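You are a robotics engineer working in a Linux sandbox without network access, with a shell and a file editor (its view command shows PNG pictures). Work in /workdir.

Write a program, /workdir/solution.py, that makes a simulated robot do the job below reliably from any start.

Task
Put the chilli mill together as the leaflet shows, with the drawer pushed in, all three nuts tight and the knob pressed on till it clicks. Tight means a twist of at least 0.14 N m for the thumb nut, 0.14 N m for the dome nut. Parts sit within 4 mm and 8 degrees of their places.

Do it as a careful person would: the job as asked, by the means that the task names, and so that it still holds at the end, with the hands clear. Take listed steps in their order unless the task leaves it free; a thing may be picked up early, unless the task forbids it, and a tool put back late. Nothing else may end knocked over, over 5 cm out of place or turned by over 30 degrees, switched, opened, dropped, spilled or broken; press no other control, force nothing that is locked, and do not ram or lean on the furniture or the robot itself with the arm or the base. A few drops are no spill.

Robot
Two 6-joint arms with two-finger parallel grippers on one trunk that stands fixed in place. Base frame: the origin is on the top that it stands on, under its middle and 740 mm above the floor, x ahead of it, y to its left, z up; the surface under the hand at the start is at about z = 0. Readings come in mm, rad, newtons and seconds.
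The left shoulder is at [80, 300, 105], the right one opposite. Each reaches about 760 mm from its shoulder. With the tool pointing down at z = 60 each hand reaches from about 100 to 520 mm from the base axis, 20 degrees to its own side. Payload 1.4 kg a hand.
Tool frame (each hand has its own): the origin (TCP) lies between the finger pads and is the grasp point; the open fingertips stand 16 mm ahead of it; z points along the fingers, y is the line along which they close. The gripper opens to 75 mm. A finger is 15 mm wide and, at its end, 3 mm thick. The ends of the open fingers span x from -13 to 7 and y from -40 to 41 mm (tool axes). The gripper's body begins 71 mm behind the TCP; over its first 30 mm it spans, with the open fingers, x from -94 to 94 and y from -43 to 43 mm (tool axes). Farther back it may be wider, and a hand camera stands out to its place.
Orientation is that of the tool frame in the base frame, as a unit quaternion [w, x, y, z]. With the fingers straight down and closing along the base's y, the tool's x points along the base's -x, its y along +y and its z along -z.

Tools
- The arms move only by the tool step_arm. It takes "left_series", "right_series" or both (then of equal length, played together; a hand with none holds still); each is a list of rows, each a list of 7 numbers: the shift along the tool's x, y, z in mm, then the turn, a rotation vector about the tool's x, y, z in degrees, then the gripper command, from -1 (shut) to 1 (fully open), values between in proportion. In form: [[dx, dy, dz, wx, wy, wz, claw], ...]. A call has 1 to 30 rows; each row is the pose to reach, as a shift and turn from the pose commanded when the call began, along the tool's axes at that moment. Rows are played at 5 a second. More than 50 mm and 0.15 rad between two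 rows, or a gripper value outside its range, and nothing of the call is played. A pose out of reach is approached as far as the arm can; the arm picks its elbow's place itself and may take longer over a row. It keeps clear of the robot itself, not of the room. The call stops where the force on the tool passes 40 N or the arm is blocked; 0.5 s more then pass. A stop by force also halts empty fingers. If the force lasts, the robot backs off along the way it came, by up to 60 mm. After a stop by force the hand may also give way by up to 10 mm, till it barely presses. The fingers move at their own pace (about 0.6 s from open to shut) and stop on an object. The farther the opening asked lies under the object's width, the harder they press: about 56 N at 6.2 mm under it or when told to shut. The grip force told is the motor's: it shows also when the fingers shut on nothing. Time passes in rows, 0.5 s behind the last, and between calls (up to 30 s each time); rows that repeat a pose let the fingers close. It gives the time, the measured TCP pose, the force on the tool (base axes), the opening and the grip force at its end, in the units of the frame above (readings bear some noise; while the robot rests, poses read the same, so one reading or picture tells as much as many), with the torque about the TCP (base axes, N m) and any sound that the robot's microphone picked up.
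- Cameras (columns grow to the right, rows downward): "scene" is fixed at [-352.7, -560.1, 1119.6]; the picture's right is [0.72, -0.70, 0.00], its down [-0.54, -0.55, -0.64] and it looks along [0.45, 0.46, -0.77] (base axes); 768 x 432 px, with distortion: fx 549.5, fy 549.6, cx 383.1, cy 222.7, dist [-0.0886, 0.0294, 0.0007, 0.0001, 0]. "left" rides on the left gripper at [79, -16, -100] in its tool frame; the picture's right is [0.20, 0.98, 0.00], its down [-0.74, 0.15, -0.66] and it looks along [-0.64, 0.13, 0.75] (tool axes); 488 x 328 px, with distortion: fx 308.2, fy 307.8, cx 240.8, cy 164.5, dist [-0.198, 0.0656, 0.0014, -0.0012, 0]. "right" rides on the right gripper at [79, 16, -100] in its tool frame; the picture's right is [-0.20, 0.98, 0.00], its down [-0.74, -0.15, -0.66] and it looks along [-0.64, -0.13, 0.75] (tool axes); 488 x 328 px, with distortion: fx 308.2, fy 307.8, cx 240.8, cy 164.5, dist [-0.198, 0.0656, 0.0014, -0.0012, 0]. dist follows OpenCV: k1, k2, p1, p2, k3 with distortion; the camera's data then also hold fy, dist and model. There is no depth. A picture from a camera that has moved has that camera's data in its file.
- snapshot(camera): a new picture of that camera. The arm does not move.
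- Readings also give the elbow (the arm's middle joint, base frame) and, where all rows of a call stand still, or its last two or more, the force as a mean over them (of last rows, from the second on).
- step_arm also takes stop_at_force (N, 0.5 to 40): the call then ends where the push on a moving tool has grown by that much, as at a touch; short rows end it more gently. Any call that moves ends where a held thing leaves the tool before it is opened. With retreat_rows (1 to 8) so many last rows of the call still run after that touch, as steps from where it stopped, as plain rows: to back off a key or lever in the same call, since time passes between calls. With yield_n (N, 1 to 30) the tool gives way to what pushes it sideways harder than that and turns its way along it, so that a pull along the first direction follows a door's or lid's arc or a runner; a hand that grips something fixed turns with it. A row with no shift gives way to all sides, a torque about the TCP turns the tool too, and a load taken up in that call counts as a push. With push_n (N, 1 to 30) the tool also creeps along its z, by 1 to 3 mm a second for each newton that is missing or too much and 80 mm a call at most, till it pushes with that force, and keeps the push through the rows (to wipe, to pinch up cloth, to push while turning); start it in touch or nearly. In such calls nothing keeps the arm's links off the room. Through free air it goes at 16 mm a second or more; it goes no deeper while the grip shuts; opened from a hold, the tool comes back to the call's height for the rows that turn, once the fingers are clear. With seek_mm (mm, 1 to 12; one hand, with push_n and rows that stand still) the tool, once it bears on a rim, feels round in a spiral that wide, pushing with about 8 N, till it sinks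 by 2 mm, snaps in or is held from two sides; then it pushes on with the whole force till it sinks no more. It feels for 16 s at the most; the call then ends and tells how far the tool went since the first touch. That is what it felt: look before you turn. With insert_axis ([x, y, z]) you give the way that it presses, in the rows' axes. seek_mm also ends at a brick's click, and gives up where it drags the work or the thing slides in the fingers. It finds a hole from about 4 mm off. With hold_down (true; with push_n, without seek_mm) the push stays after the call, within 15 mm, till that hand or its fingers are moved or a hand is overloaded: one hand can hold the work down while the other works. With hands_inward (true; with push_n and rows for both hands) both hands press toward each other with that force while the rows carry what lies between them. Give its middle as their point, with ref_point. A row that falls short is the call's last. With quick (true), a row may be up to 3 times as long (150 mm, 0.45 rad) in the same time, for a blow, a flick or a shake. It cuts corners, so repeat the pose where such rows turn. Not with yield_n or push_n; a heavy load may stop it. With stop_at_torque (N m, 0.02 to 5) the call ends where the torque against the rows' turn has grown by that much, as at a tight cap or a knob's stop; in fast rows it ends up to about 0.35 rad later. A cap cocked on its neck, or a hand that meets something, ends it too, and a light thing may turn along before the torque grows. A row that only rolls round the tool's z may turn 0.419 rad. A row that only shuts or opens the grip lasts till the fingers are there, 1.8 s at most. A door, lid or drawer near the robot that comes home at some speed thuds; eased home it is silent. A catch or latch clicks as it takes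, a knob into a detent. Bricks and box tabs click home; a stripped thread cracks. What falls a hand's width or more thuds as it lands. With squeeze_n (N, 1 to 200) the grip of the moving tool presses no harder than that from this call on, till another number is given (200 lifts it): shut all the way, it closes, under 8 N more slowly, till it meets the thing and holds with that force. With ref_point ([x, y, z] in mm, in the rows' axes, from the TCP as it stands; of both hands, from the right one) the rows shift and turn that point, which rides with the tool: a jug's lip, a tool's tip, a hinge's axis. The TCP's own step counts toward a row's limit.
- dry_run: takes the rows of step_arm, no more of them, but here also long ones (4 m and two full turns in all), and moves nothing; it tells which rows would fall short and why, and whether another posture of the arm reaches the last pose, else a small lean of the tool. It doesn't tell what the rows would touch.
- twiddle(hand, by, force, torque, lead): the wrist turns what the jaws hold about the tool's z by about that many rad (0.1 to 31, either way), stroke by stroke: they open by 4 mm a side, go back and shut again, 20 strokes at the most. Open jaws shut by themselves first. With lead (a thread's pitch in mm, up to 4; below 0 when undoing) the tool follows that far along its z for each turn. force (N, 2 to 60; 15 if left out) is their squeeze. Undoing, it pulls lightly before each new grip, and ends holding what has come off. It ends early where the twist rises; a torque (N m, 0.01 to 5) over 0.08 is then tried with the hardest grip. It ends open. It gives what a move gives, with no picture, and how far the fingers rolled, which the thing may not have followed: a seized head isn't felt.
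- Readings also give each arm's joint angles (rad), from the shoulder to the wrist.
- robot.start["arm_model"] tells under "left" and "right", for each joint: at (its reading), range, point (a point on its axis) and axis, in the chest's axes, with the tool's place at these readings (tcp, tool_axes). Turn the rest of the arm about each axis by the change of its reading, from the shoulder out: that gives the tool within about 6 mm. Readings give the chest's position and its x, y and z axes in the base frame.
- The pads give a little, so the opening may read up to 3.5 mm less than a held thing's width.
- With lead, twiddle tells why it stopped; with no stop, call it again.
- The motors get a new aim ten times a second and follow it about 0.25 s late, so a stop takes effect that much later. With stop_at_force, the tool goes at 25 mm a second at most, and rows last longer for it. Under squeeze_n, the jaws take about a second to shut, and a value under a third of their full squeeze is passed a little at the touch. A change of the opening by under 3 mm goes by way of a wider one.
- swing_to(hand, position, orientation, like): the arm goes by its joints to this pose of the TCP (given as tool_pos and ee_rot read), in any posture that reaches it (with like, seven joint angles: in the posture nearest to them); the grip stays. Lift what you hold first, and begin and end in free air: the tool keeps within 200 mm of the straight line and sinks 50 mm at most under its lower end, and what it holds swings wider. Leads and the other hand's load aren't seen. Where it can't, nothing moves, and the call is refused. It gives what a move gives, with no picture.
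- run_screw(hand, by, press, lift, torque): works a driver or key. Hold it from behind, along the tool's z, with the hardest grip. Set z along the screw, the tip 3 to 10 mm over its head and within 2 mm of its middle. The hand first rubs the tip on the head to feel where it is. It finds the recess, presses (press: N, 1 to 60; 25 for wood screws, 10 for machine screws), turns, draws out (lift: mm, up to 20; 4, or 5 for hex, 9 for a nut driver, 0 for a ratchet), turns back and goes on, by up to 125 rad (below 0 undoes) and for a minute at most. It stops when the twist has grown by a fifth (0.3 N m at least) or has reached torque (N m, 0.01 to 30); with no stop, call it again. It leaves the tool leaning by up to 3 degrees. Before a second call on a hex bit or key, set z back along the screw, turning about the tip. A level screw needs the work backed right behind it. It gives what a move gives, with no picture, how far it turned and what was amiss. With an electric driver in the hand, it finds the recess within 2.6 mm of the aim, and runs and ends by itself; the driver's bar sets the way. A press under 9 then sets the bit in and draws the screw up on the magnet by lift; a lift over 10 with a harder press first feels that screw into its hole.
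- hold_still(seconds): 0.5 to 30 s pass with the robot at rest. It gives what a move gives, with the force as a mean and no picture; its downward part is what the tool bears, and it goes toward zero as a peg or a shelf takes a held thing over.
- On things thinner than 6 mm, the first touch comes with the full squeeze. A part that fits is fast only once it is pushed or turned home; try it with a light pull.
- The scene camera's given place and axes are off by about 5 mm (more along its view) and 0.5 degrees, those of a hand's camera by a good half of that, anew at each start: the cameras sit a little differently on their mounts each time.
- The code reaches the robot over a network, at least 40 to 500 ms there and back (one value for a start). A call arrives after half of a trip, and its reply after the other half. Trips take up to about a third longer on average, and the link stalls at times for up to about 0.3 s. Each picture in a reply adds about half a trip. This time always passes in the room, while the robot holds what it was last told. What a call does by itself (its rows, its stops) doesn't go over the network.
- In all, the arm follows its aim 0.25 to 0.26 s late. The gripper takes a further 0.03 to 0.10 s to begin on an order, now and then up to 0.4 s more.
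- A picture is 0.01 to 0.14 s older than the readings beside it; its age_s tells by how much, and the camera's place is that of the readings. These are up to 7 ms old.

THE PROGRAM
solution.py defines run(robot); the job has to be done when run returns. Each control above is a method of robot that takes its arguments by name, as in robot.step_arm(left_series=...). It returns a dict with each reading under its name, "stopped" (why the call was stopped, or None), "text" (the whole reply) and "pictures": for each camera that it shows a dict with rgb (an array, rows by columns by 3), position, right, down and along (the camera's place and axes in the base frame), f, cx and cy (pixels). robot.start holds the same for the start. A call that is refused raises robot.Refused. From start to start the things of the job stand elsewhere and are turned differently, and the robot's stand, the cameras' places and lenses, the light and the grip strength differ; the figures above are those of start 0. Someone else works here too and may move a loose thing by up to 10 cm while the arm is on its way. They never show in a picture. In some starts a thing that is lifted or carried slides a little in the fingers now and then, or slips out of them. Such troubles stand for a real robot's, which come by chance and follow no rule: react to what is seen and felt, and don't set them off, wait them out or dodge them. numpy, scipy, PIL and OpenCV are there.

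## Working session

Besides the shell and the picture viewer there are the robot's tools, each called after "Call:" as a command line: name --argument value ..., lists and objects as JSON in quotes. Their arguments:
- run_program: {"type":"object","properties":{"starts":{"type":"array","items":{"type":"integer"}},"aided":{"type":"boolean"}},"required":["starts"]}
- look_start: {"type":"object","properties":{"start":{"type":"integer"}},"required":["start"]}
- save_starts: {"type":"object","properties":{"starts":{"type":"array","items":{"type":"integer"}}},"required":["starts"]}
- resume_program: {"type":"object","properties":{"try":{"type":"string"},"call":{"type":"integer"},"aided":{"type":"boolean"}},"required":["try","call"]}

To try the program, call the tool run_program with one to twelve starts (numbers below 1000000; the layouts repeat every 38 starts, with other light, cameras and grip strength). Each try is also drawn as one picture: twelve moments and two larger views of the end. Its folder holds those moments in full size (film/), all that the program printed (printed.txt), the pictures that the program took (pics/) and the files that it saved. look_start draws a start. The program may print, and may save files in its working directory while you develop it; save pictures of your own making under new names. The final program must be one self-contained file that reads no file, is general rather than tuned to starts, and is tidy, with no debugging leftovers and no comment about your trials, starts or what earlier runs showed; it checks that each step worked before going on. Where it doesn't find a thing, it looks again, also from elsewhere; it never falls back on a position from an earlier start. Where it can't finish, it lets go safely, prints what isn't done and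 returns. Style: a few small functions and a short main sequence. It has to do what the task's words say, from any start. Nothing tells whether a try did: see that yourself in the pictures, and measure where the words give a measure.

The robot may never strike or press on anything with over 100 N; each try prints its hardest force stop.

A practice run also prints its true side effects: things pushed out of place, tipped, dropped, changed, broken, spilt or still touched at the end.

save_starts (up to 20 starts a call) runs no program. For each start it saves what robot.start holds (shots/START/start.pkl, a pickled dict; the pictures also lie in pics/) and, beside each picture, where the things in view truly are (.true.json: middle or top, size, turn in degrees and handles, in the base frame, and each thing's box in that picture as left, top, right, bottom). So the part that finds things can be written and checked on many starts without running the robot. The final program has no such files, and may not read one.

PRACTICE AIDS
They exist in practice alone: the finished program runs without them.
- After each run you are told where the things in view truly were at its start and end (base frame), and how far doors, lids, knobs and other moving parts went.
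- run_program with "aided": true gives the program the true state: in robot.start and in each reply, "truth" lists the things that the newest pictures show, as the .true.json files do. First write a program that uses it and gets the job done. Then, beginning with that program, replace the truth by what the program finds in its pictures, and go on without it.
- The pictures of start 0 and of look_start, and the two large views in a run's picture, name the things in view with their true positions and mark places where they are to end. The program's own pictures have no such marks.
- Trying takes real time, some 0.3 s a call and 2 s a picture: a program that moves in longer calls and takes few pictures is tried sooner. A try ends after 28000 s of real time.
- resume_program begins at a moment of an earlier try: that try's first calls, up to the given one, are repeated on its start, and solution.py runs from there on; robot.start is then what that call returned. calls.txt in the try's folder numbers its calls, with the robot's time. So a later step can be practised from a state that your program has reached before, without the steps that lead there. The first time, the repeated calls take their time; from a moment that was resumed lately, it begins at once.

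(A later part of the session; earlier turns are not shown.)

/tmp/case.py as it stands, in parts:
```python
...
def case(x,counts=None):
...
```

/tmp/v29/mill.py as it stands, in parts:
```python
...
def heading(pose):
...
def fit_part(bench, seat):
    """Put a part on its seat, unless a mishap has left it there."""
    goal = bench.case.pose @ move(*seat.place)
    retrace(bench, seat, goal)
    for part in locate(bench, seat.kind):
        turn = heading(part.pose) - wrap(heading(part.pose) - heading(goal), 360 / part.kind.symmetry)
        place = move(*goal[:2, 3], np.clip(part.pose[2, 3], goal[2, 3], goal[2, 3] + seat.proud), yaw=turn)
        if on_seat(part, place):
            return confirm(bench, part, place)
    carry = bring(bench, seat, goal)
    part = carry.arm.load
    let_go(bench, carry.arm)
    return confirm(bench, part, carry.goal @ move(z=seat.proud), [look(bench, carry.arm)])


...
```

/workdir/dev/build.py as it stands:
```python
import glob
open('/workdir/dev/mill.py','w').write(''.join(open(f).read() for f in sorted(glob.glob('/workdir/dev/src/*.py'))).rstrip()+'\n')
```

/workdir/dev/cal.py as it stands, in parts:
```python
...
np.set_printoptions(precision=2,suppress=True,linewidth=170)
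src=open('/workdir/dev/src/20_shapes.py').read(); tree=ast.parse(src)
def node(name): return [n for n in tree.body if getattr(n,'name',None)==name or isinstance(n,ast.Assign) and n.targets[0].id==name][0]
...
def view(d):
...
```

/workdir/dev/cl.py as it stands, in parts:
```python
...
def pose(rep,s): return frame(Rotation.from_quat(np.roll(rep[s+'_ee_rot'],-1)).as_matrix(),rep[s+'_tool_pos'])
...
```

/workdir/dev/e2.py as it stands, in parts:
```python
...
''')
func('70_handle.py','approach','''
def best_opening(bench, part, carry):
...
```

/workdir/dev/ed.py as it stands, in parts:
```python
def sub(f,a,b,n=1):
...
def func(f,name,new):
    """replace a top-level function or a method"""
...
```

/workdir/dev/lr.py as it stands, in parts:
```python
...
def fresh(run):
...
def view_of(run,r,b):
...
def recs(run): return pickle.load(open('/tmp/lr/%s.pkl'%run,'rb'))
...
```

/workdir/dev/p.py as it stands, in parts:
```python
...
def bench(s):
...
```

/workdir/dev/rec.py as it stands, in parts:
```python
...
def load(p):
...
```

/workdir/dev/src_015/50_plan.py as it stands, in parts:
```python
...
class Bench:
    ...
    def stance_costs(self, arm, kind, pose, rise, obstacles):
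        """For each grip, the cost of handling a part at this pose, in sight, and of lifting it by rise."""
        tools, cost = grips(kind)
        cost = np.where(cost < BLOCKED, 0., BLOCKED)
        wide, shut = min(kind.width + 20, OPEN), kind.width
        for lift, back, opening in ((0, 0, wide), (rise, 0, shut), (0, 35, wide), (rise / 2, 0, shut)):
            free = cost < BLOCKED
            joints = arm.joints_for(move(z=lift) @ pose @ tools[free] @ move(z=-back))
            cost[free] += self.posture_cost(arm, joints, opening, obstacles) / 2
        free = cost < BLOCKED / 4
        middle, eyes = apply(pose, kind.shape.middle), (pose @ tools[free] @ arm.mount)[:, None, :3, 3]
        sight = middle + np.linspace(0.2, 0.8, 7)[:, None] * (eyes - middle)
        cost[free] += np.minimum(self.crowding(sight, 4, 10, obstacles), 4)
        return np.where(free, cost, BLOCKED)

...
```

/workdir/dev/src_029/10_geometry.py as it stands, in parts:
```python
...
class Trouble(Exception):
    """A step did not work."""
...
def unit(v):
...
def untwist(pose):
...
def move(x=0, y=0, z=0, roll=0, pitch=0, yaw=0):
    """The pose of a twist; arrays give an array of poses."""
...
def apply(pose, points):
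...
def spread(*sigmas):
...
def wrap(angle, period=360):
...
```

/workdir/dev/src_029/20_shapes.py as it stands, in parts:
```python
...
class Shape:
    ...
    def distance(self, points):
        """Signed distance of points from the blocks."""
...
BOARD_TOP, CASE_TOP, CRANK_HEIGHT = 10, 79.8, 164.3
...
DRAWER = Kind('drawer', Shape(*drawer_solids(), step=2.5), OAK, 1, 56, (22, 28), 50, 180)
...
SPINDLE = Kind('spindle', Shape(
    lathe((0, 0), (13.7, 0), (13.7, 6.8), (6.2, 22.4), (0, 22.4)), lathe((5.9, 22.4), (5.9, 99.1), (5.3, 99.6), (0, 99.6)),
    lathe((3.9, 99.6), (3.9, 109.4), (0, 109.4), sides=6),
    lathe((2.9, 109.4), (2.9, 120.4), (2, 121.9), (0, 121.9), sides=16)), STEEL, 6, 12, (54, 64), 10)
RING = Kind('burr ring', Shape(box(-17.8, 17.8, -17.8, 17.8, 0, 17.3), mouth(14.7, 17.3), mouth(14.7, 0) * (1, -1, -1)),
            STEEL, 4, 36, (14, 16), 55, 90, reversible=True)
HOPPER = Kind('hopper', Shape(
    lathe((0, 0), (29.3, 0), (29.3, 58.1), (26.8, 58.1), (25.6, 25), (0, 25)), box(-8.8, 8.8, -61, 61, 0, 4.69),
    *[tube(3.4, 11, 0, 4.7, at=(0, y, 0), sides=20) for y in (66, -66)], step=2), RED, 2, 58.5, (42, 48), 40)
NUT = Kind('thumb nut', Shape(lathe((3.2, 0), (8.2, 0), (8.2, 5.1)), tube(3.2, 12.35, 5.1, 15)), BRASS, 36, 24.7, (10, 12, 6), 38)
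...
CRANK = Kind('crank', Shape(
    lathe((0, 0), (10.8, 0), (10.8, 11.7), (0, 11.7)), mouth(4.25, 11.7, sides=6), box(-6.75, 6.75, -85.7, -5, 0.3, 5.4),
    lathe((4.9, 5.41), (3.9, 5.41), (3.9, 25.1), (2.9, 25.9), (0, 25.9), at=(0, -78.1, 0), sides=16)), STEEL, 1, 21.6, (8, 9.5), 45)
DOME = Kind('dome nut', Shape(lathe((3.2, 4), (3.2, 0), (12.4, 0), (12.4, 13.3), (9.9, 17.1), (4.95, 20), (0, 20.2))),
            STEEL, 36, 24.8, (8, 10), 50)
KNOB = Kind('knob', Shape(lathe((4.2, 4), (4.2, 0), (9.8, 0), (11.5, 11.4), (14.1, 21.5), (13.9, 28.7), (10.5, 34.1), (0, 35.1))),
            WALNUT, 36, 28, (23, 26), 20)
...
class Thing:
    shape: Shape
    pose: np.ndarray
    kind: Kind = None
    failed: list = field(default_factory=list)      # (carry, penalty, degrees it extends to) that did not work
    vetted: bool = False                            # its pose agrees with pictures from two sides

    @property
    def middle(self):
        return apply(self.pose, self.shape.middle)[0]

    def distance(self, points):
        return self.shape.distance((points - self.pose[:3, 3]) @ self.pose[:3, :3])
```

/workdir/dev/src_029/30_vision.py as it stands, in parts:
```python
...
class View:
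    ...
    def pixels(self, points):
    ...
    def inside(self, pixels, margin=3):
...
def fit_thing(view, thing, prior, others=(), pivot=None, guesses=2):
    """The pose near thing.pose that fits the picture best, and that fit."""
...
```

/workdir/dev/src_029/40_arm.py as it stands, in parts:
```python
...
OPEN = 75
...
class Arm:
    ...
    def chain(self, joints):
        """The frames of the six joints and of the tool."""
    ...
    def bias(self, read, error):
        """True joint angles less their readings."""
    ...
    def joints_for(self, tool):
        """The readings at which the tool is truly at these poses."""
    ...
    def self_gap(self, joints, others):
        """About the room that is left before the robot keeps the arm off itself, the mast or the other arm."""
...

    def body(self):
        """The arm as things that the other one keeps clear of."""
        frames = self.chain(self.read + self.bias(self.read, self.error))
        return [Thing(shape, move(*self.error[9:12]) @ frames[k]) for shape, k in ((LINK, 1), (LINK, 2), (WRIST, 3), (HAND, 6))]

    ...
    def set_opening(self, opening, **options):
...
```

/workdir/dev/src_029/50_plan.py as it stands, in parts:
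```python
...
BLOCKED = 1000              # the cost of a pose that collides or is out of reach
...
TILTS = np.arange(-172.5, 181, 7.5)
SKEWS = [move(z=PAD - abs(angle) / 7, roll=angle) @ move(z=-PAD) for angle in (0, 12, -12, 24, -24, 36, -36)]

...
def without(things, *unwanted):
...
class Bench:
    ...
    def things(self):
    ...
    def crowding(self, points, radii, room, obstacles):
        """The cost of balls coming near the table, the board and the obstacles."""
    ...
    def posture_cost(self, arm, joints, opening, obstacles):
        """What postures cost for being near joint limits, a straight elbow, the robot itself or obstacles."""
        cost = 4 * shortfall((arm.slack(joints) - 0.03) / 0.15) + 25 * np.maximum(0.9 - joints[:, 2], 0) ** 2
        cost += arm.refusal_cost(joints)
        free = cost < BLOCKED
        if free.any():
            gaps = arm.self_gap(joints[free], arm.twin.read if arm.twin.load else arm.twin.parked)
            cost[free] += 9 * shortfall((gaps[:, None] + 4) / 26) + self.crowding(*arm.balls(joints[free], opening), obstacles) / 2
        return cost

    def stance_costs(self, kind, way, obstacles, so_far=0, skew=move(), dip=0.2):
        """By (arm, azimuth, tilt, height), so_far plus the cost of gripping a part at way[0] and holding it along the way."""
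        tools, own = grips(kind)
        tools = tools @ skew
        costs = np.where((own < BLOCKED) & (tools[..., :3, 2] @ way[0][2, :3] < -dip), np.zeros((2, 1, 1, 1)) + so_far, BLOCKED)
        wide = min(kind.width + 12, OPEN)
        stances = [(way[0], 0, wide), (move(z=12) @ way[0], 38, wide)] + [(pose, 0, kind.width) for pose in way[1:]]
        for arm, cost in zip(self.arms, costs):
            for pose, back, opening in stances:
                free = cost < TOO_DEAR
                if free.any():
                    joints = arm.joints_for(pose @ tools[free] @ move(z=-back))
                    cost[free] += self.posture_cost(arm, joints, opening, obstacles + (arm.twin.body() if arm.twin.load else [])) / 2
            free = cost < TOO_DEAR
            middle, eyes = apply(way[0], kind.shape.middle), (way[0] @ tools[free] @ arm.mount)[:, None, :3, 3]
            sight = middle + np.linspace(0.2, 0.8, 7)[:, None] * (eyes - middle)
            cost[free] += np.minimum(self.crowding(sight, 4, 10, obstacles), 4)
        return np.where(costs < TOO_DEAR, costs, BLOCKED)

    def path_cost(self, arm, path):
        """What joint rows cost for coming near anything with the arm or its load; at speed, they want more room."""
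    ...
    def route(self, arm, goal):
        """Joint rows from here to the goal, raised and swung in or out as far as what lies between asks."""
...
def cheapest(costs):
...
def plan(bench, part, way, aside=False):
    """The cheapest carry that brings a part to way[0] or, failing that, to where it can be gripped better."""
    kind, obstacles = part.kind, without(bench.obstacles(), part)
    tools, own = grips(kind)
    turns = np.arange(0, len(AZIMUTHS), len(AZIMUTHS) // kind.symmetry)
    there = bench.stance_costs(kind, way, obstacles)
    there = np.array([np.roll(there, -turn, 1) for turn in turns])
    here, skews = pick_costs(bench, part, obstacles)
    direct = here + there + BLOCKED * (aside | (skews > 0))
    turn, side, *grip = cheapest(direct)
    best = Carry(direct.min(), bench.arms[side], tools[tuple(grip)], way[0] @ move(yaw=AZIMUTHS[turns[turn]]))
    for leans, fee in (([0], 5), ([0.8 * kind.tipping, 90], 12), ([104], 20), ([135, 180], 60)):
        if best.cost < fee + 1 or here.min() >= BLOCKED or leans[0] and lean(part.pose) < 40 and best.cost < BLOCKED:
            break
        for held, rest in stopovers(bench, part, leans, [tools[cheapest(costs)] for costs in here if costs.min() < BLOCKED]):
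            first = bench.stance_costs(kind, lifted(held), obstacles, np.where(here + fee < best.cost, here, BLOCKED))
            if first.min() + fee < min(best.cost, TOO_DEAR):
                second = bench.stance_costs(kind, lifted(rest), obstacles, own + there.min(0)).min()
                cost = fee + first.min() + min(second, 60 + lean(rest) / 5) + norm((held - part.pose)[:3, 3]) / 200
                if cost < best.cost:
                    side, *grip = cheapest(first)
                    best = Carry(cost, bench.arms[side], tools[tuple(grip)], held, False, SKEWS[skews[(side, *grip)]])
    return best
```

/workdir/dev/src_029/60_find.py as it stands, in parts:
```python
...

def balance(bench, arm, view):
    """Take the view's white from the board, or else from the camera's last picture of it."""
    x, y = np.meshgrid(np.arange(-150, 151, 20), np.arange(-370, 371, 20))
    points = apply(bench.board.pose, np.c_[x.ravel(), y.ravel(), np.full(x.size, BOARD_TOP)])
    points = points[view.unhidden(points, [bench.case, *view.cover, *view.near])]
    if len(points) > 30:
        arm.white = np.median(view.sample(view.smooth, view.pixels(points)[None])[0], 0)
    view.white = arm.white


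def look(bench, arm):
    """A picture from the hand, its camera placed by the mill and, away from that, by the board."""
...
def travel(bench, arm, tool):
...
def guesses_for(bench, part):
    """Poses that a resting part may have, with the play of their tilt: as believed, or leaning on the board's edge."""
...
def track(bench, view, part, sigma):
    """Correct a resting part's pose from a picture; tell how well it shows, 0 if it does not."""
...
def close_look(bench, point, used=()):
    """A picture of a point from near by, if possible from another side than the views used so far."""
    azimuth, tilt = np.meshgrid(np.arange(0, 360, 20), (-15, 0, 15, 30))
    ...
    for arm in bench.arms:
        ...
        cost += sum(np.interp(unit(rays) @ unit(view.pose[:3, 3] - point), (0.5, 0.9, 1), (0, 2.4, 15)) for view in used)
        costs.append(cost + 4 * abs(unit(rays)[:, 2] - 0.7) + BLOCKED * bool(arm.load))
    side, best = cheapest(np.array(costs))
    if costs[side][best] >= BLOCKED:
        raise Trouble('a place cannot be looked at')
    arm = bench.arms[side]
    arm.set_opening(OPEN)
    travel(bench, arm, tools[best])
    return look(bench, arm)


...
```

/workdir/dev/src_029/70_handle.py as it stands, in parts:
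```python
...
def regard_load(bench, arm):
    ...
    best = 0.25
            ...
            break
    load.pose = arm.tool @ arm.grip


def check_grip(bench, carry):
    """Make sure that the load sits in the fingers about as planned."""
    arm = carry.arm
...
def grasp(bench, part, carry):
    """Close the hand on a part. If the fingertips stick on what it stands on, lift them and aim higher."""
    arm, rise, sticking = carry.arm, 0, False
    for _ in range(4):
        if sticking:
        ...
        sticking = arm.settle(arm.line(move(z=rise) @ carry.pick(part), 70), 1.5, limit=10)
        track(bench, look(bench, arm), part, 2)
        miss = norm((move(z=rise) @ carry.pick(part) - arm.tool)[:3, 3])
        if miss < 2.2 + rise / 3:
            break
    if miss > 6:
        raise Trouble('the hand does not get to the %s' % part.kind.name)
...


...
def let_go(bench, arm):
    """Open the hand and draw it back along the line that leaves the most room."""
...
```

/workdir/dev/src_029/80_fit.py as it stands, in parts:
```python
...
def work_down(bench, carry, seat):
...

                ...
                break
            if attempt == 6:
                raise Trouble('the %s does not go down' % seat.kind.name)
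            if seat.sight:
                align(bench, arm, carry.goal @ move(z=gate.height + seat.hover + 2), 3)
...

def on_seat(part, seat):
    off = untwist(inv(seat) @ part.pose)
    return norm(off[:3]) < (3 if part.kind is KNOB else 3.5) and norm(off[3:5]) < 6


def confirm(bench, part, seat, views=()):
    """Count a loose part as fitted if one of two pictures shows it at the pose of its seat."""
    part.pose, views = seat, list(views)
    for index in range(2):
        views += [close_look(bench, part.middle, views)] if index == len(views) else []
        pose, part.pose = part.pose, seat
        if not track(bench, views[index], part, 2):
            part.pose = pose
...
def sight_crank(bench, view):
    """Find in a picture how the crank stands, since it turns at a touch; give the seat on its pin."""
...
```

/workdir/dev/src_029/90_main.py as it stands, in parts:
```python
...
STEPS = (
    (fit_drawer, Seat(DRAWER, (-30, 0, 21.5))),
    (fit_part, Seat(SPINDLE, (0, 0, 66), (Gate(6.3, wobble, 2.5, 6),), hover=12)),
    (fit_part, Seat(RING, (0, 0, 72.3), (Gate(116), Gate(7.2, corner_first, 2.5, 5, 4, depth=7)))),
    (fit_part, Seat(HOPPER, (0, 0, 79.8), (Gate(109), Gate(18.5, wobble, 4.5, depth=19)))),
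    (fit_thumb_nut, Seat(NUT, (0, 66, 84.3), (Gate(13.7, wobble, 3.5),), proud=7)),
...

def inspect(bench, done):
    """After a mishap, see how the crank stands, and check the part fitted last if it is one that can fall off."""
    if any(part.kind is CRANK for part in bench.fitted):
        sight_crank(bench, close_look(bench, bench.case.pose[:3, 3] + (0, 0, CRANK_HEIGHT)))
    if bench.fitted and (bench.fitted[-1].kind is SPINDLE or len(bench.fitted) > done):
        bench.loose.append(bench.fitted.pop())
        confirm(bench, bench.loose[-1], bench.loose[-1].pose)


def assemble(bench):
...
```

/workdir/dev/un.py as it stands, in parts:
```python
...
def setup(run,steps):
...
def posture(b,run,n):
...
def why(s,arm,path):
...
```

```bash
cd /workdir/dev; cat > cf.py <<'EOF'
from lr import *
import time,glob
def events(run):
    b=fresh(run); R=recs(run); C=b.case.pose; i=0; out=[]
    for k,(_,s) in enumerate(STEPS):
        if k==0: continue
        G=C@move(*s.place)
        def near(r):
            d=apply(r['tool'],np.array([[0,0,9.]]))[0]-G[:3,3]
            return norm(d[:2])<9 and -7<d[2]-s.proud-s.kind.heights[0]<(18 if s.kind in(SPINDLE,HOPPER) else 10) and abs(r['w']-s.kind.width)<4
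        js=[j for j in range(i,len(R)-1) if near(R[j]) and R[j+1]['w']>R[j]['w']+9 and R[j+1]['n']-R[j]['n']<5]
        if js: i=js[0]+1; out.append((k,s,G@move(z=s.proud),R[i],R[i-1]))
    return b,out
def prepare(b,k):
    b.loose=[]; b.fitted=[Thing(s.kind.shape,b.case.pose@move(*s.place),s.kind) for _,s in STEPS[:k]]
if __name__=='__main__':
  rows=[]
  for f in sorted(glob.glob('/tmp/lr/*.pkl')):
    run=f[8:-4]; b,ev=events(run)
    for k,s,G,r,r0 in ev:
        prepare(b,k); v=view_of(run,r,b); p=Thing(s.kind.shape,G,s.kind); share=v.inside(v.pixels(apply(G,p.shape.points))).mean(); el=unit(v.pose[:3,3]-p.middle)[2]; el0=unit(r0['pose'][:3,3]-p.middle)[2]
        sup=track(b,v,p,2); off=untwist(inv(G)@p.pose); txt=''
        for d in ((0,0,7),(3,3,7),(-3,-3,7),(3,-3,7),(-3,3,7)):
            G2=move(*-np.array(d))@G; q=Thing(s.kind.shape,G2,s.kind); keep=[t.pose for t in b.things()]
            b.case.pose=move(z=-7)@b.case.pose
            for t in b.fitted: t.pose=move(z=-7)@t.pose
            s2=track(b,v,q,2); txt+=' %s%.2f'%('ACC' if s2 and on_seat(q,G2) else '   ',s2)
            for t,o in zip(b.things(),keep): t.pose=o
        rows.append((k,'%s %s %3d share %.2f el %.2f/%.2f s%.2f %s %s |%s'%(s.kind.name[:6],run,r['n'],share,el0,el,sup,'ok ' if on_seat(p,G) else 'OFF',off,txt)))
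  for k,t in sorted(rows):
    if k in(1,2,3,6,7,8): print(t)
EOF
export OPENBLAS_NUM_THREADS=1; sleep 120; cat /tmp/lr?.txt; python cf.py
```

```text
029_232 197
029_202 185
029_203 198
029_204 195
029_205 214
029_206 159
029_211 245
029_207 220
029_208 190
029_209 170
029_210 226
029_237 200
spindl 029_202 147 share 1.00 el 0.52/0.53 s0.53 ok  [ 0.5  0.1  0.2  0.4 -0.8  0.6] |    0.50    0.48    0.53    0.50    0.50
spindl 029_203 134 share 0.85 el 0.60/0.81 s0.52 ok  [-0.9  0.2  0.1  0.   0.2  0. ] |    0.53    0.53    0.53    0.52    0.51
spindl 029_204 120 share 0.78 el 0.62/0.82 s0.49 ok  [-1.1  0.2  0.   0.1  0.6  1.6] |    0.45    0.48    0.39    0.44    0.39
spindl 029_205 141 share 0.97 el 0.62/0.78 s0.47 ok  [-1.5  1.   1.3 -0.2  0.2 -0.2] |    0.44    0.44    0.44    0.44    0.45
spindl 029_206 127 share 0.99 el 0.49/0.69 s0.52 ok  [-0.   0.1  0.2  0.3  0.1  0. ] |    0.51    0.48    0.52    0.50    0.51
spindl 029_207 198 share 0.83 el 0.62/0.82 s0.48 ok  [ 0.8 -0.3  0.4  0.  -0.5 -0.2] |    0.49    0.49    0.49    0.49    0.50
spindl 029_208 122 share 0.84 el 0.41/0.64 s0.49 ok  [ 0.5 -0.8  0.7 -1.1 -0.2  0.1] |    0.47    0.49    0.48    0.40    0.48
spindl 029_209  89 share 0.94 el 0.51/0.71 s0.55 ok  [-0.6 -0.4  0.2 -0.5  0.4 -0.9] |    0.52    0.52    0.52    0.51    0.53
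spindl 029_210 223 share 0.97 el 0.53/0.73 s0.56 ok  [-0.1  0.2 -0.  -0.3  0.1  0.5] |    0.55    0.55    0.54    0.54    0.55
spindl 029_211 134 share 0.80 el 0.61/0.81 s0.55 ok  [-0.8  0.2  0.2  0.   0.2 -3.7] |    0.56    0.55    0.56    0.58    0.55
spindl 029_232 128 share 0.81 el 0.60/0.80 s0.44 ok  [-1.1  0.   0.3 -0.2  0.5 -2.4] |    0.44    0.45    0.44    0.46    0.44
spindl 029_237 154 share 0.93 el 0.50/0.70 s0.44 ok  [-0.  -0.3  0.2 -0.4  0.2  1. ] |    0.44    0.44    0.42    0.42    0.44
burr r 029_202 199 share 1.00 el 0.20/0.37 s0.63 ok  [-0.2  0.1 -0.   0.  -0.4  1.5] |    0.54    0.57    0.52    0.48    0.51
burr r 029_203 172 share 1.00 el 0.20/0.36 s0.60 ok  [-0.   0.  -0.1 -0.1 -0.7  1.4] |    0.51    0.45    0.45    0.53    0.38
burr r 029_204 185 share 1.00 el 0.99/0.99 s0.74 ok  [-1.4  0.5 -1.4  0.8  1.1  0.1] | ACC0.61    0.71    0.64 ACC0.64    0.49
burr r 029_205 221 share 1.00 el 0.21/0.35 s0.62 ok  [-0.6 -0.8  0.5 -0.1 -1.4 -0. ] |    0.55    0.48    0.46    0.56    0.48
burr r 029_206 175 share 1.00 el 0.22/0.37 s0.65 ok  [-0.2  0.2 -0.1  0.1 -0.4  1.3] |    0.59    0.59    0.57    0.51    0.50
burr r 029_207 239 share 1.00 el 0.21/0.37 s0.61 ok  [-1.1  1.3  0.4 -0.3  0.5 -0.2] |    0.53    0.43    0.48    0.45    0.45
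burr r 029_208 172 share 1.00 el 0.21/0.36 s0.62 ok  [ 0.4 -0.2  0.6 -0.1 -2.3  0.6] |    0.47    0.54    0.45    0.39    0.42
burr r 029_209 124 share 1.00 el 0.23/0.37 s0.60 ok  [-0.4  0.1  0.   0.1 -0.4 -0.5] |    0.51    0.55    0.44    0.47    0.44
burr r 029_210 287 share 1.00 el 0.18/0.33 s0.51 ok  [-0.6 -0.6  0.4 -0.1  0.3 -0. ] |    0.58    0.49    0.46    0.58    0.50
burr r 029_211 169 share 1.00 el 0.98/0.99 s0.60 OFF [ 0.6 -4.1  1.4 -1.8 -2.1 -0.2] |    0.50    0.51    0.56 ACC0.49    0.59
burr r 029_232 174 share 1.00 el 0.23/0.38 s0.58 ok  [-0.5 -0.4  0.  -0.1 -1.  -0. ] |    0.53    0.46    0.45    0.54    0.53
burr r 029_237 227 share 1.00 el 0.23/0.37 s0.63 ok  [-0.3 -0.2  0.1  0.  -0.3  0.5] |    0.54    0.55    0.50    0.49    0.48
hopper 029_202 224 share 0.73 el 0.49/0.67 s0.57 ok  [-0.6 -0.   0.8  0.2 -0.2  0.9] |    0.56    0.56    0.56    0.56    0.48
hopper 029_203 208 share 0.75 el 0.47/0.66 s0.60 ok  [-0.4  0.7  0.6 -0.1 -0.  -0.1] |    0.59    0.59    0.59    0.59    0.48
hopper 029_204 217 share 0.66 el 0.51/0.69 s0.56 ok  [ 0.1  0.1  0.8 -0.1 -0.2 -0.3] |    0.55    0.55    0.49    0.55    0.46
hopper 029_205 256 share 0.56 el 0.40/0.60 s0.63 ok  [-0.4 -0.2  1.   0.1  0.2 -1. ] |    0.62    0.62    0.62    0.62    0.62
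hopper 029_206 208 share 0.68 el 0.50/0.68 s0.58 ok  [ 0.3 -0.   0.7  0.1 -0.2  0.2] |    0.57    0.57    0.57    0.57    0.47
hopper 029_207 268 share 0.72 el 0.49/0.68 s0.64 ok  [-0.9 -0.4  0.7  0.1 -0.1  0.5] |    0.63    0.63    0.63    0.63    0.63
hopper 029_208 204 share 0.64 el 0.49/0.68 s0.53 ok  [-1.4 -0.1  1.1  0.   0.3 -0.6] |    0.52    0.52    0.44    0.52    0.44
hopper 029_210 325 share 0.40 el 0.26/0.54 s0.71 ok  [ 0.1 -2.  -1.  -0.2  0.3  0.6] |    0.72    0.72    0.64    0.73    0.72
hopper 029_232 225 share 0.74 el 0.36/0.55 s0.66 ok  [ 0.8  0.3  0.4 -0.2 -0.1 -0.3] |    0.66    0.66    0.66    0.67    0.66
hopper 029_237 271 share 0.59 el 0.39/0.60 s0.63 ok  [-0.1  0.1  0.6  0.2 -0.1 -0.5] |    0.61    0.61    0.62    0.61    0.61
lid 029_202 482 share 1.00 el 0.20/0.35 s0.58 ok  [ 1.4  0.5  1.   0.3 -0.2  0.1] |    0.51    0.50    0.53    0.43    0.53
lid 029_203 453 share 1.00 el 0.42/0.44 s0.44 ok  [ 0.7 -0.7 -0.6 -0.7 -0.7  0.6] |    0.47    0.47    0.47    0.47    0.48
lid 029_204 471 share 1.00 el 0.47/0.48 s0.50 ok  [-0.1  0.5 -0.5 -2.4 -1.9 -0.5] |    0.46    0.46    0.45    0.45    0.47
lid 029_205 526 share 1.00 el 0.26/0.37 s0.52 OFF [ 2.6 -0.   3.2  0.3 -0.7  0.4] |    0.40    0.40    0.41    0.40    0.41
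lid 029_206 502 share 1.00 el 0.57/0.58 s0.53 ok  [ 1.   1.1 -0.1  0.4 -0.4 -0.3] |    0.55    0.54    0.56    0.55    0.56
lid 029_207 519 share 1.00 el 0.54/0.55 s0.50 ok  [ 0.3  1.1 -0.1  0.3 -0.6  0.1] |    0.52    0.50    0.52    0.52    0.52
lid 029_208 462 share 1.00 el 0.46/0.48 s0.53 ok  [ 1.2 -1.   0.2  0.   0.2 -0.2] |    0.49    0.49    0.50    0.41    0.50
lid 029_209 407 share 1.00 el 0.44/0.46 s0.54 ok  [ 0.5  0.7  0.1 -0.7  0.1  0.6] |    0.50    0.51    0.50    0.49    0.51
lid 029_210 570 share 1.00 el 0.42/0.45 s0.47 ok  [ 0.9 -0.6 -0.4 -0.6 -0.4  0.2] |    0.47    0.47    0.47    0.38    0.48
lid 029_232 455 share 1.00 el 0.55/0.56 s0.53 ok  [ 0.9  1.9  0.4 -0.6 -0.2 -0.2] |    0.54    0.54    0.54    0.53    0.54
lid 029_237 598 share 1.00 el 0.48/0.50 s0.61 ok  [ 0.6  0.8 -0.4  0.6 -0.5 -0.1] |    0.59    0.58    0.60    0.59    0.59
spacer 029_202 508 share 1.00 el 0.53/0.64 s0.69 ok  [ 1.1 -0.7 -0.7  0.1 -0.2 -0.2] |    0.68    0.68    0.68    0.69    0.68
spacer 029_203 484 share 1.00 el 0.52/0.65 s0.62 ok  [-0.6  1.7 -0.8 -0.6  0.3  0.3] |    0.62    0.62    0.62    0.62    0.62
spacer 029_204 512 share 1.00 el 0.57/0.68 s0.62 ok  [ 0.1  1.1  0.2 -0.4 -0.8  0.1] |    0.62    0.62    0.62    0.62    0.62
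spacer 029_205 567 share 1.00 el 0.56/0.66 s0.62 ok  [ 1.5  0.4 -0.8 -0.2  0.5 -0.5] |    0.62    0.62    0.62    0.62    0.61
spacer 029_206 529 share 1.00 el 0.55/0.67 s0.70 ok  [ 0.6 -0.4 -0.1  0.1  0.   0.1] |    0.69    0.69    0.69    0.70    0.69
spacer 029_207 551 share 1.00 el 0.31/0.47 s0.66 ok  [ 1.8  0.5  1.2 -0.2  0.5 -0.4] |    0.67    0.67    0.67    0.59    0.66
spacer 029_208 494 share 1.00 el 0.55/0.66 s0.66 ok  [ 0.3 -1.2 -0.5 -0.1  0.4 -0.6] |    0.65    0.65    0.64    0.65    0.65
spacer 029_209 438 share 1.00 el 0.43/0.57 s0.62 ok  [ 0.7 -0.2 -0.  -0.3 -0.   0.2] |    0.61    0.61    0.61    0.61    0.60
spacer 029_210 603 share 1.00 el 0.40/0.55 s0.64 ok  [ 0.9 -0.1 -0.2 -0.3  0.1 -0.2] |    0.62    0.62    0.62    0.63    0.61
spacer 029_232 500 share 1.00 el 0.53/0.65 s0.62 ok  [ 0.4  2.8 -0.7 -0.2  0.2 -0.5] |    0.61    0.60    0.61    0.61    0.59
spacer 029_237 640 share 1.00 el 0.43/0.57 s0.77 ok  [ 0.3  2.2 -0.1 -0.4  0.3  0.3] |    0.74    0.75    0.74    0.74    0.74
crank 029_202 552 share 0.56 el 0.64/0.75 s0.76 ok  [0.5 0.3 0.8 3.8 0.1 1.5] |    0.73    0.74    0.72    0.72    0.73
crank 029_203 549 share 1.00 el 0.29/0.43 s0.57 ok  [0.1 2.5 2.3 5.8 1.3 0.9] |    0.32    0.32 ACC0.31    0.32    0.47
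crank 029_204 565 share 1.00 el 0.33/0.47 s0.47 ok  [ 0.7  1.   1.2  4.8 -0.2  0.8] | ACC0.31    0.31 ACC0.31    0.30    0.39
crank 029_205 617 share 1.00 el 0.31/0.45 s0.49 OFF [1.9 1.2 2.7 5.4 1.1 1.7] |    0.00    0.30    0.00    0.00 ACC0.30
crank 029_206 574 share 0.65 el 0.69/0.79 s0.73 ok  [ 2.1  1.1 -1.   3.4 -0.   0.5] |    0.72    0.72    0.72    0.72    0.72
crank 029_207 615 share 0.83 el 0.60/0.72 s0.70 ok  [ 0.8 -0.5  1.3  4.8 -0.   0.9] |    0.69    0.68    0.50    0.49 ACC0.51
crank 029_208 562 share 0.88 el 0.49/0.62 s0.62 ok  [ 1.2 -0.2  1.1  4.5  0.5  0.2] |    0.61    0.60    0.45    0.44    0.46
crank 029_209 478 share 0.88 el 0.46/0.61 s0.39 ok  [-1.5 -0.8  1.2 -2.1 -5.3 -1.6] |    0.63    0.62    0.63    0.63 ACC0.41
crank 029_210 633 share 1.00 el 0.30/0.44 s0.55 OFF [0.6 3.4 1.9 4.9 1.4 3.3] |    0.55    0.48    0.47    0.47    0.56
crank 029_232 638 share 0.80 el 0.18/0.40 s0.46 OFF [ 0.7 -3.3  3.1  2.3  2.7 -1.1] |    0.61    0.61    0.42    0.50    0.61
crank 029_237 687 share 0.86 el 0.50/0.63 s0.48 ok  [ 0.5 -2.2  1.8  3.1  4.4 -1.1] |    0.49    0.65    0.52    0.51    0.50
```

```bash
cd /workdir/runs; for d in 029_*; do echo "$d: $(sort $d/printed.txt | uniq -c | tr '\n' ';' | tr -s ' ') calls $(wc -l < $d/calls.txt)"; done; for d in 026_* 027_* 028_*; do echo "$d: $(sort $d/printed.txt | uniq -c | tr '\n' ';' | tr -s ' ' | cut -c1-300) calls $(wc -l < $d/calls.txt)"; done
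```

```text
029_start202:  1 the mill is put together; calls 748
029_start203:  1 the mill is put together; calls 805
029_start204:  1 the fingers do not close on the burr ring; 1 the knob is not on its seat; 1 the mill is put together; calls 811
029_start205:  1 the mill is put together; calls 827
029_start206:  1 not done: dome nut, knob; 1 the thumb nut is not in the fingers; 8 there is no free way for the left arm; calls 629
029_start207:  1 the left arm does not get to its place; 1 the mill is put together; 1 the right arm was stopped on its way; 1 the spindle has slid in the fingers; calls 862
029_start208:  1 the mill is put together; calls 730
029_start209:  1 the mill is put together; 1 there is no free way for the left arm; calls 713
029_start210:  1 the drawer has slid in the fingers; 1 the left arm was stopped on its way; 1 the mill is put together; 1 the right arm does not get to its place; calls 874
029_start211:  1 not done: hopper, thumb nut, thumb nut, lid, spacer ring, crank, dome nut, knob; 8 the hopper does not go down; calls 1030
029_start232:  1 the mill is put together; calls 839
029_start237:  1 the mill is put together; calls 862
026_start190:  1 the dome nut has slid in the fingers; 1 the mill is put together; calls 857
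026_start191:  1 no grip on the dome nut leads to its place; 1 the mill is put together; calls 727
026_start192:  1 the mill is put together; 1 the right arm does not get to its place; 1 the thumb nut is not in the fingers; 1 there is no free way for the right arm; calls 1015
026_start193:  1 the mill is put together; calls 770
026_start194:  1 no grip on the crank leads to its place; 6 no grip on the dome nut leads to its place; 1 not done: dome nut, knob; 2 the dome nut is not found; 1 the hand does not get to the crank; 1 the left arm was stopped on its way; calls 1156
026_start195:  1 no grip on the crank leads to its place; 1 the left arm does not get to its place; 1 the left arm was stopped on its way; 1 the mill is put together; 1 the spindle has slid in the fingers; calls 786
026_start196:  1 the mill is put together; calls 882
026_start197:  1 the mill is put together; calls 790
026_start198:  1 the mill is put together; 1 the right arm does not get to its place; calls 806
026_start199:  4 no grip on the dome nut leads to its place; 1 not done: dome nut, knob; 2 the dome nut is not found; 1 the fingers do not close on the dome nut; 1 the left arm does not get to its place; 1 the left arm was stopped on its way; 1 the spindle does not go down; calls 1363
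026_start200:  5 no grip on the thumb nut leads to its place; 1 not done: thumb nut, lid, spacer ring, crank, dome nut, knob; 1 the left arm was stopped on its way; 1 the thumb nut is not found; 2 the thumb nut is not in the fingers; calls 672
026_start201:  1 the mill is put together; calls 801
027_*:  calls 
028_start200:  1 chest axes: [[1.0, 0.0, 0.0], [0.0, 1.0, 0.0], [0.0, 0.0, 1.0]]; 1 chest position: [-0.1, 0.0, 104.9]; 1 left joints allow a turn about the tool's z of: [1.92, -2.269]; 1 left_contact_force: [7.8, 8.4, 6.7]; 1 left_ee_rot: [0.282, 0.575, 0.762, -0.097]; 1 left_elbow: [90.8, 220.6, 359.2]; 1 left_ calls 524sort: cannot read: '027_*/printed.txt': No such file or directory
bash: 027_*/calls.txt: No such file or directory
```

```bash
cd /workdir/dev; cat > /tmp/t206.py <<'EOF'
import sys; sys.path.insert(0,'/workdir/dev')
from un import *
from lr import fresh
run='029_206'; b=setup(run,9)
d=[p for p in b.loose if p.kind is DOME][0]; d.pose=move(158,-276,0)
a,v=posture(b,run,595); point=d.middle; used=[v]
azimuth, tilt = np.meshgrid(np.arange(0, 360, 20), (-15, 0, 15, 30))
tools = move(*point, yaw=azimuth.ravel()) @ move(pitch=180 - tilt.ravel()) @ move(z=np.array([[-75], [-120], [-165]]))
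tools, obstacles, costs = tools.reshape(-1, 4, 4), b.obstacles(), []
solid = [thing for thing in obstacles if thing.distance(point) > 3]
for arm in b.arms:
    joints, rays = arm.joints_for(tools), (tools @ arm.mount)[:, :3, 3] - point
    cost = b.posture_cost(arm, joints, OPEN, obstacles) + 0.5 * abs(joints - arm.read).max(1) + norm(rays, axis=1) / 40
    cost += np.minimum(b.crowding(point + np.linspace(0.15, 0.8, 8)[:, None] * rays[:, None], 4, 10, solid), 10)
    cost += sum(np.interp(unit(rays) @ unit(view.pose[:3, 3] - point), (0.5, 0.9, 1), (0, 2.4, 15)) for view in used)
    cost+= 4 * abs(unit(rays)[:, 2] - 0.7)
    for x in b.arms: x.read=x.parked
    for i in np.argsort(cost)[:5]:
        try: p=b.route(arm,joints[i]); r='%.0f'%b.path_cost(arm,p)
        except Trouble as e: r=str(e)
        print(arm.side,'%.1f'%cost[i],tools[i][:3,3],why(b,arm,joints[i][None]),r)
EOF
OPENBLAS_NUM_THREADS=1 python /tmp/t206.py
```

```text
left 10.8 [ 147.6 -216.9  114. ] {'ARM_FOOT': (21, 0, 45), 'LINK': (-3, 0, 73)} there is no free way for the left arm
left 10.8 [ 168.4 -216.9  114. ] {'LINK': (14, 0, 73)} 1
left 10.9 [ 143.7 -194.8  153. ] {'LINK': (14, 0, 73)} 1
left 12.7 [ 172.3 -194.8  153. ] {} 0
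left 16.3 [ 164.5 -239.1   75.1] {'ARM_FOOT': (11, 0, 65), 'LINK': (-7, 0, 73), 'HAND': (24, 0, 98)} there is no free way for the left arm
right 14.3 [ 158.  -276.    85.1] {'ARM_FOOT': (15, 0, 14)} 22
right 18.4 [ 158.  -276.   130.1] {'ARM_FOOT': (20, 0, 42)} 9
right 19.0 [ 158.  -276.   130.1] {} 0
right 19.5 [ 167.7 -259.2   82.5] {'CRANK.shape': (14, 0, 98), 'ARM_FOOT': (24, 0, 6)} 9
right 19.5 [ 158.  -276.    85.1] {} 3
```

```bash
cd /workdir/dev; cat ed.py; cat > /tmp/e30.py <<'EOF'
import sys; sys.path.insert(0,'/workdir/dev')
from ed import *
sub('40_arm','''    def body(self):
        """The arm as things that the other one keeps clear of."""
        frames = self.chain(self.read + self.bias(self.read, self.error))
''','''    def body(self, joints=None):
        """The arm as things that the other one keeps clear of."""
        joints = self.read if joints is None else joints
        frames = self.chain(joints + self.bias(joints, self.error))
''')
sub('50_plan','''            gaps = arm.self_gap(joints[free], arm.twin.read if arm.twin.load else arm.twin.parked)
''','''            other = arm.twin.read if arm.twin.load else arm.twin.parked
            gaps, obstacles = arm.self_gap(joints[free], other), obstacles + arm.twin.body(other)
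''')
sub('50_plan','''opening, obstacles + (arm.twin.body() if arm.twin.load else [])) / 2''','''opening, obstacles) / 2''')
sub('50_plan','''    there = bench.stance_costs(kind, way, obstacles)
''','''    there = bench.stance_costs(kind, way, obstacles, OVERHEAD)
''')
sub('50_plan','''SKEWS = [''','''OVERHEAD = np.interp(TILTS, (-30, -10), (7, 0))[:, None]       # the cost of a camera that cannot see the load's height
SKEWS = [''')
func('60_find','track','''def turn_lugs(view, part, others):
    """The pose of a part; the hopper's round body fits a picture at any turn, so its lugs are tried all round."""
    if part.kind is not HOPPER:
        return part.pose
    fits = [fit_thing(view, Thing(part.shape, pose, part.kind), spread(1, 1, 1, 1, 1, 6), others, pose, 1)
            for pose in part.pose @ move(yaw=wrap(np.arange(0, 180, 15), 180))]
    pose, fit = max(fits, key=lambda option: option[1].evidence)
    return pose if fit.evidence > fits[0][1].evidence + 4 else part.pose


def track(bench, view, part, sigma):
    """Correct a resting part's pose from a picture; tell how well it shows, 0 if it does not."""
    guesses, others, best = guesses_for(bench, part), without(bench.things(), part), 0.3
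    for play, handicap in ((sigma, 0), (3 * sigma, 0.08)):
        for index, (guess, tilt) in enumerate(guesses):
            prior = spread(play, play, max(2, play / 2), tilt, tilt, min(1.5 * play, 12))
            pose, fit = fit_thing(view, Thing(part.shape, guess, part.kind), prior, others, guesses=int(2 + play / 4))
            if fit.support - handicap - 0.02 * bool(index) > best:
                best, part.pose = fit.support - handicap, pose
        if best > 0.45:
            break
    if best <= 0.3:
        return 0
    part.pose = turn_lugs(view, part, others)
    return best
''')
sub('60_find','''        costs.append(cost + 4 * abs(unit(rays)[:, 2] - 0.7) + BLOCKED * bool(arm.load))
    side, best = cheapest(np.array(costs))
    if costs[side][best] >= BLOCKED:
        raise Trouble('a place cannot be looked at')
    arm = bench.arms[side]
    arm.set_opening(OPEN)
    travel(bench, arm, tools[best])
    return look(bench, arm)
''','''        costs.append(cost + np.interp(unit(rays)[:, 2], (0, 0.7, STEEP, 1), (3, 0, 0.6, 4)) + BLOCKED * bool(arm.load))
    for _ in range(3):
        side, best = cheapest(np.array(costs))
        if costs[side][best] < BLOCKED:
            with suppress(Trouble):
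                bench.arms[side].set_opening(OPEN)
                travel(bench, bench.arms[side], tools[best])
                return look(bench, bench.arms[side])
        costs[side] += 20 + BLOCKED * (norm((tools - tools[best])[:, :3, 3], axis=1) < 30)
    raise Trouble('a place cannot be looked at')
''')
sub('60_find','''def balance(''','''STEEP = 0.87                # the sine of the steepest line of sight that still shows a part's height


def balance(''')
sub('70_handle','''            break
    load.pose = arm.tool @ arm.grip
''','''            break
    load.pose = arm.tool @ arm.grip
    load.pose = turn_lugs(view, load, others)
    arm.grip = inv(arm.tool) @ load.pose
''')
EOF
python /tmp/e30.py; grep -n "def wrap" -A3 src/10_geometry.py
```

```text
def sub(f,a,b,n=1):
    p='/workdir/dev/src/'+f.replace('.py','')+'.py'; s=open(p).read(); assert a in s,(f,a); open(p,'w').write(s.replace(a,b))
def func(f,name,new):
    """replace a top-level function or a method"""
    import re
    p='/workdir/dev/src/'+f.replace('.py','')+'.py'; s=open(p).read(); m=re.search(r'^( *)def %s\('%name,s,re.M); ind=m.group(1)
    e=re.compile(r'^( {0,%d}\S)'%len(ind),re.M).search(s,s.index('\n',m.start())+1); end=e.start() if e else len(s)
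    old=s[m.start():end]; tail=old[len(old.rstrip('\n')):]
    open(p,'w').write(s[:m.start()]+(new.strip('\n')+tail if new else '')+s[end:])
68:def wrap(angle, period=360):
69-    return (angle + period / 2) % period - period / 2
70-
71-
```

```bash
cd /workdir/dev; cat > /tmp/e31.py <<'EOF'
import sys; sys.path.insert(0,'/workdir/dev')
from ed import *
sub('70_handle','''    arm, rise, sticking = carry.arm, 0, False
''','''    arm, expected, rise, sticking = carry.arm, part.pose, 0, False
''')
sub('70_handle','''        track(bench, look(bench, arm), part, 2)
        miss =''','''        track(bench, look(bench, arm), part, 2)
        if abs(untwist(inv(expected) @ part.pose)[5]) > 20:
            let_go(bench, arm)
            raise Trouble('the %s is turned otherwise than it seemed' % part.kind.name)
        miss =''')
sub('80_fit','''            if attempt == 6:
                raise''','''            if attempt == 6:
                bench.fitted[-1].suspect = True
                raise''')
sub('20_shapes','''    vetted: bool = False                            # its pose agrees with pictures from two sides
''','''    vetted: bool = False                            # its pose agrees with pictures from two sides
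    suspect: bool = False                           # it counts as fitted, but the next part does not go down on it
''')
func('80_fit','on_seat','''def on_seat(part, seat):
    """Whether a part is at the pose of its seat; the crank droops there under its own weight."""
    off = untwist(inv(seat) @ part.pose)
    shift, tilt, turn = {KNOB: (3, 6, 180), CRANK: (4.2, 8, 180), RING: (3.5, 6, 7), HOPPER: (3.5, 6, 7)}.get(part.kind, (3.5, 6, 180))
    return norm(off[:3]) < shift and norm(off[3:5]) < tilt and abs(off[5]) < turn


def telling(view, part):
    """Whether a picture shows how high a part is, and the hopper with its lugs."""
    framed = view.inside(view.pixels(apply(part.pose, part.shape.points))).mean()
    return unit(view.pose[:3, 3] - part.middle)[2] < STEEP and framed > (0.9 if part.kind is HOPPER else 0.4)
''')
sub('80_fit','''    part.pose, views = seat, list(views)
''','''    part.pose, part.suspect = seat, False
    views = [view for view in views if telling(view, part)]
''')
func('90_main','inspect','''def inspect(bench, done):
    """After a mishap, see how the crank stands, and check the part fitted last if that may be off its seat."""
    if any(part.kind is CRANK for part in bench.fitted):
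        sight_crank(bench, close_look(bench, bench.case.pose[:3, 3] + (0, 0, CRANK_HEIGHT)))
    for part in bench.fitted[-1:]:
        if len(bench.fitted) > done or part.kind is SPINDLE or part.suspect and part.kind not in (DRAWER, NUT, DOME):
            bench.loose.append(bench.fitted.pop())
            confirm(bench, part, part.pose)
''')
EOF
python /tmp/e31.py; python build.py; python lint.py; cat /tmp/pall.py; cat /tmp/rt.py | head -60
```

```text
undefined set()
unused ['run', 'run']
2225 lines; longest 135
import sys; sys.path.insert(0,sys.argv[1]); import mill; sys.path.insert(0,'/workdir/dev')
from p import *
for s in map(int,sys.argv[2:]):
    b=bench(s); out=[]
    for f,seat in STEPS:
        kind=seat.kind; ps=[p for p in b.loose if p.kind is kind]; G=b.case.pose@move(*seat.place)
        if not ps: b.fitted.append(Thing(kind.shape,G,kind)); continue
        p=ps[0]; txt=kind.name[-4:]
        for k in range(3):
            c=plan(b,p,way(b,seat)); txt+=' %s%.0f/%d'%(c.arm.side[0],c.cost,180-lean(c.tool))
            if c.final or c.cost>=BLOCKED: break
            p.pose=after(b,p,c.goal)
        out.append(txt); b.loose.remove(p); p.pose=G; b.fitted.append(p)
        if kind in (NUT,DOME):
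            a,t=best_stroke(b,kind,G,without(b.obstacles(),p)); out[-1]+=' [%s%d/%d]'%(a.side[0],len(t),180-lean(t[0]))
    print(s,' | '.join(out),flush=True)
import sys; sys.path.insert(0,sys.argv[1]); import mill; sys.path.insert(0,'/workdir/dev')
from p import *
def trip(b,a,goal,tag):
    global rows,t0
    try: p=b.route(a,goal)
    except Trouble: out.append(tag+' XXX'); a.read=goal; return
    q=np.linspace(np.r_[[a.read],p[:-1]],p,5,axis=1)[:,1:].reshape(-1,6); rows+=len(p); a.read=goal
    if len(q)>18:
        q=q[8:-8]; pts,r,_=a.balls(q,a.opening)
        if a.load: c,z=a.load.shape.filling; pts=np.concatenate([pts,apply(a.tool_at(q)@a.grip,c)],1); r=np.r_[r,z]
        g=min((t.distance(pts)-r).min() for t in without(b.things(),a.load)); G.append(g)
        if g<18: out.append('%s %d'%(tag,g))
        if a.load: Z.append((a.tool_at(q)@a.grip)[:,2,3].mean())
for s in map(int,sys.argv[2:]):
    b=bench(s); out=[]; rows=0; G=[]; Z=[]; t=time.time()
    for a in b.arms: a.read=a.parked
    for f,seat in STEPS:
        kind=seat.kind; ps=[p for p in b.loose if p.kind is kind]; P=b.case.pose@move(*seat.place)
        if not ps: b.fitted.append(Thing(kind.shape,P,kind)); continue
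        p=ps[0]
        for k in range(3):
            w=way(b,seat); c=plan(b,p,w); a=c.arm
            if c.cost>=BLOCKED: break
            if abs(a.twin.read-a.twin.parked).max()>.1: trip(b,a.twin,a.twin.parked,'park')
            a.opening=min(kind.width+20,75); trip(b,a,a.nearest(move(z=12)@c.pick(p)@move(z=-38)),'>'+kind.name)
            a.load,a.grip,a.opening=p,inv(c.tool),kind.width; a.read=a.nearest(move(z=30)@c.pick(p))
            top=move(z=14)@w[-1]@inv(w[0])@c.goal if c.final else move(z=25)@c.goal
            trip(b,a,a.nearest(top@c.tool),kind.name+'>'); a.load=None; a.opening=min(kind.width+15,75); a.read=a.nearest(move(z=8)@c.goal@c.tool@move(z=-45))
            if c.final: break
            p.pose=after(b,p,c.goal)
        b.loose.remove(p); p.pose=P; b.fitted.append(p)
    print(s,'%.0fs'%(time.time()-t),'rows',rows,'gap pct',np.percentile(G,(0,25,50)).round(),'z %.0f'%np.mean(Z),' | '.join(out),flush=True)
```

```bash
cd /workdir/dev; python - <<'EOF'
from ed import *
sub('80_fit','''        turn = heading(part.pose) - wrap(heading(part.pose) - heading(goal), 360 / part.kind.symmetry)
''','''        period = 1 if part.kind is CRANK else 360 / part.kind.symmetry
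        turn = heading(part.pose) - wrap(heading(part.pose) - heading(goal), period)
''')
EOF
python build.py; export OPENBLAS_NUM_THREADS=1; mkdir -p /tmp/v30; cp mill.py /tmp/v30/; (timeout 500 python /tmp/pall.py /tmp/v30 $(seq 0 2 37) > /tmp/pa0.txt 2>&1 &); timeout 500 python /tmp/pall.py /tmp/v30 $(seq 1 2 37) > /tmp/pa1.txt 2>&1; sleep 5; cat /tmp/pa0.txt /tmp/pa1.txt | sort -n | sed 's/ \[[^]]*\]//g' | python -c "
import sys,re
for l in sys.stdin:
    n,r=l.split(' ',1); print(n,' | '.join(x.strip() for x in r.split('|') if len(re.findall(r'/',x))>1 or any(int(c)>5 for c in re.findall(r'[lr](\d+)/',x))))"
```

```text
0 awer l6/15 l0/15
1 nut r7/30 r0/22
2 awer l5/15 l0/15
3 ring l14/7 r4/45
4 ring l7/14 l0/22 | rank l13/37 r1/45
5 rank l6/7 l1/30 | nut l6/37
6 rank r6/7 r1/37
7 nut r7/22
8 nut r6/7 r0/30
9 ring r7/45
10 awer l6/15 l0/15 | ring r7/45
11 nut r21/37 l1/45 | knob r6/15 r0/30
12 awer l5/15 l0/22 | ring l7/45
13 ring r7/45 | rank r6/7 l1/30 | nut r10/0 l0/30
14 rank r6/7 l0/30
15 awer l5/15 l0/15 | ring l11/15 l4/45
16 nut r13/7 r0/30
17 awer l5/15 l0/15 | ring l7/45 | rank r6/7 r0/30 | knob r13/74
18 ring r10/7 r4/45 | rank l6/7 r0/30
19 ring l9/7 r4/45
20 ring l13/45 l4/45 | rank r6/0 l0/30
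21 awer l5/15 l0/15 | ring r7/45 | rank r6/7 l0/30
22 nut r18/82 r1/52 | rank l6/22 l0/30
23 
24 nut l13/74 | nut r8/30 l0/37
25 rank r6/7 r0/30
26 ring r9/7 r4/45
27 awer l12/37 l3/7
28 awer l7/15 l0/15 | ring l14/30 l4/45 | rank r12/37 l1/30
29 awer l5/15 l0/15
30 awer l6/7 l0/15 | ring r7/45 | rank r6/15 r0/30
31 awer l6/15 l0/15 | ring l6/45 | nut r13/22 l0/22 | rank r6/7 r0/30 | nut r19/82 r0/30
32 rank r12/22 r0/30
33 awer l5/15 l0/15 | ring l7/45 | rank r7/22 r0/30
34 awer l6/15 l0/15 | ring l9/7 l4/45
35 nut r6/0 l0/22 | knob l12/67
36 awer l6/7 l0/15 | ring r15/22 r4/45
37 awer l6/15 l1/7 | ring l7/45 | rank r7/37 l1/37
```

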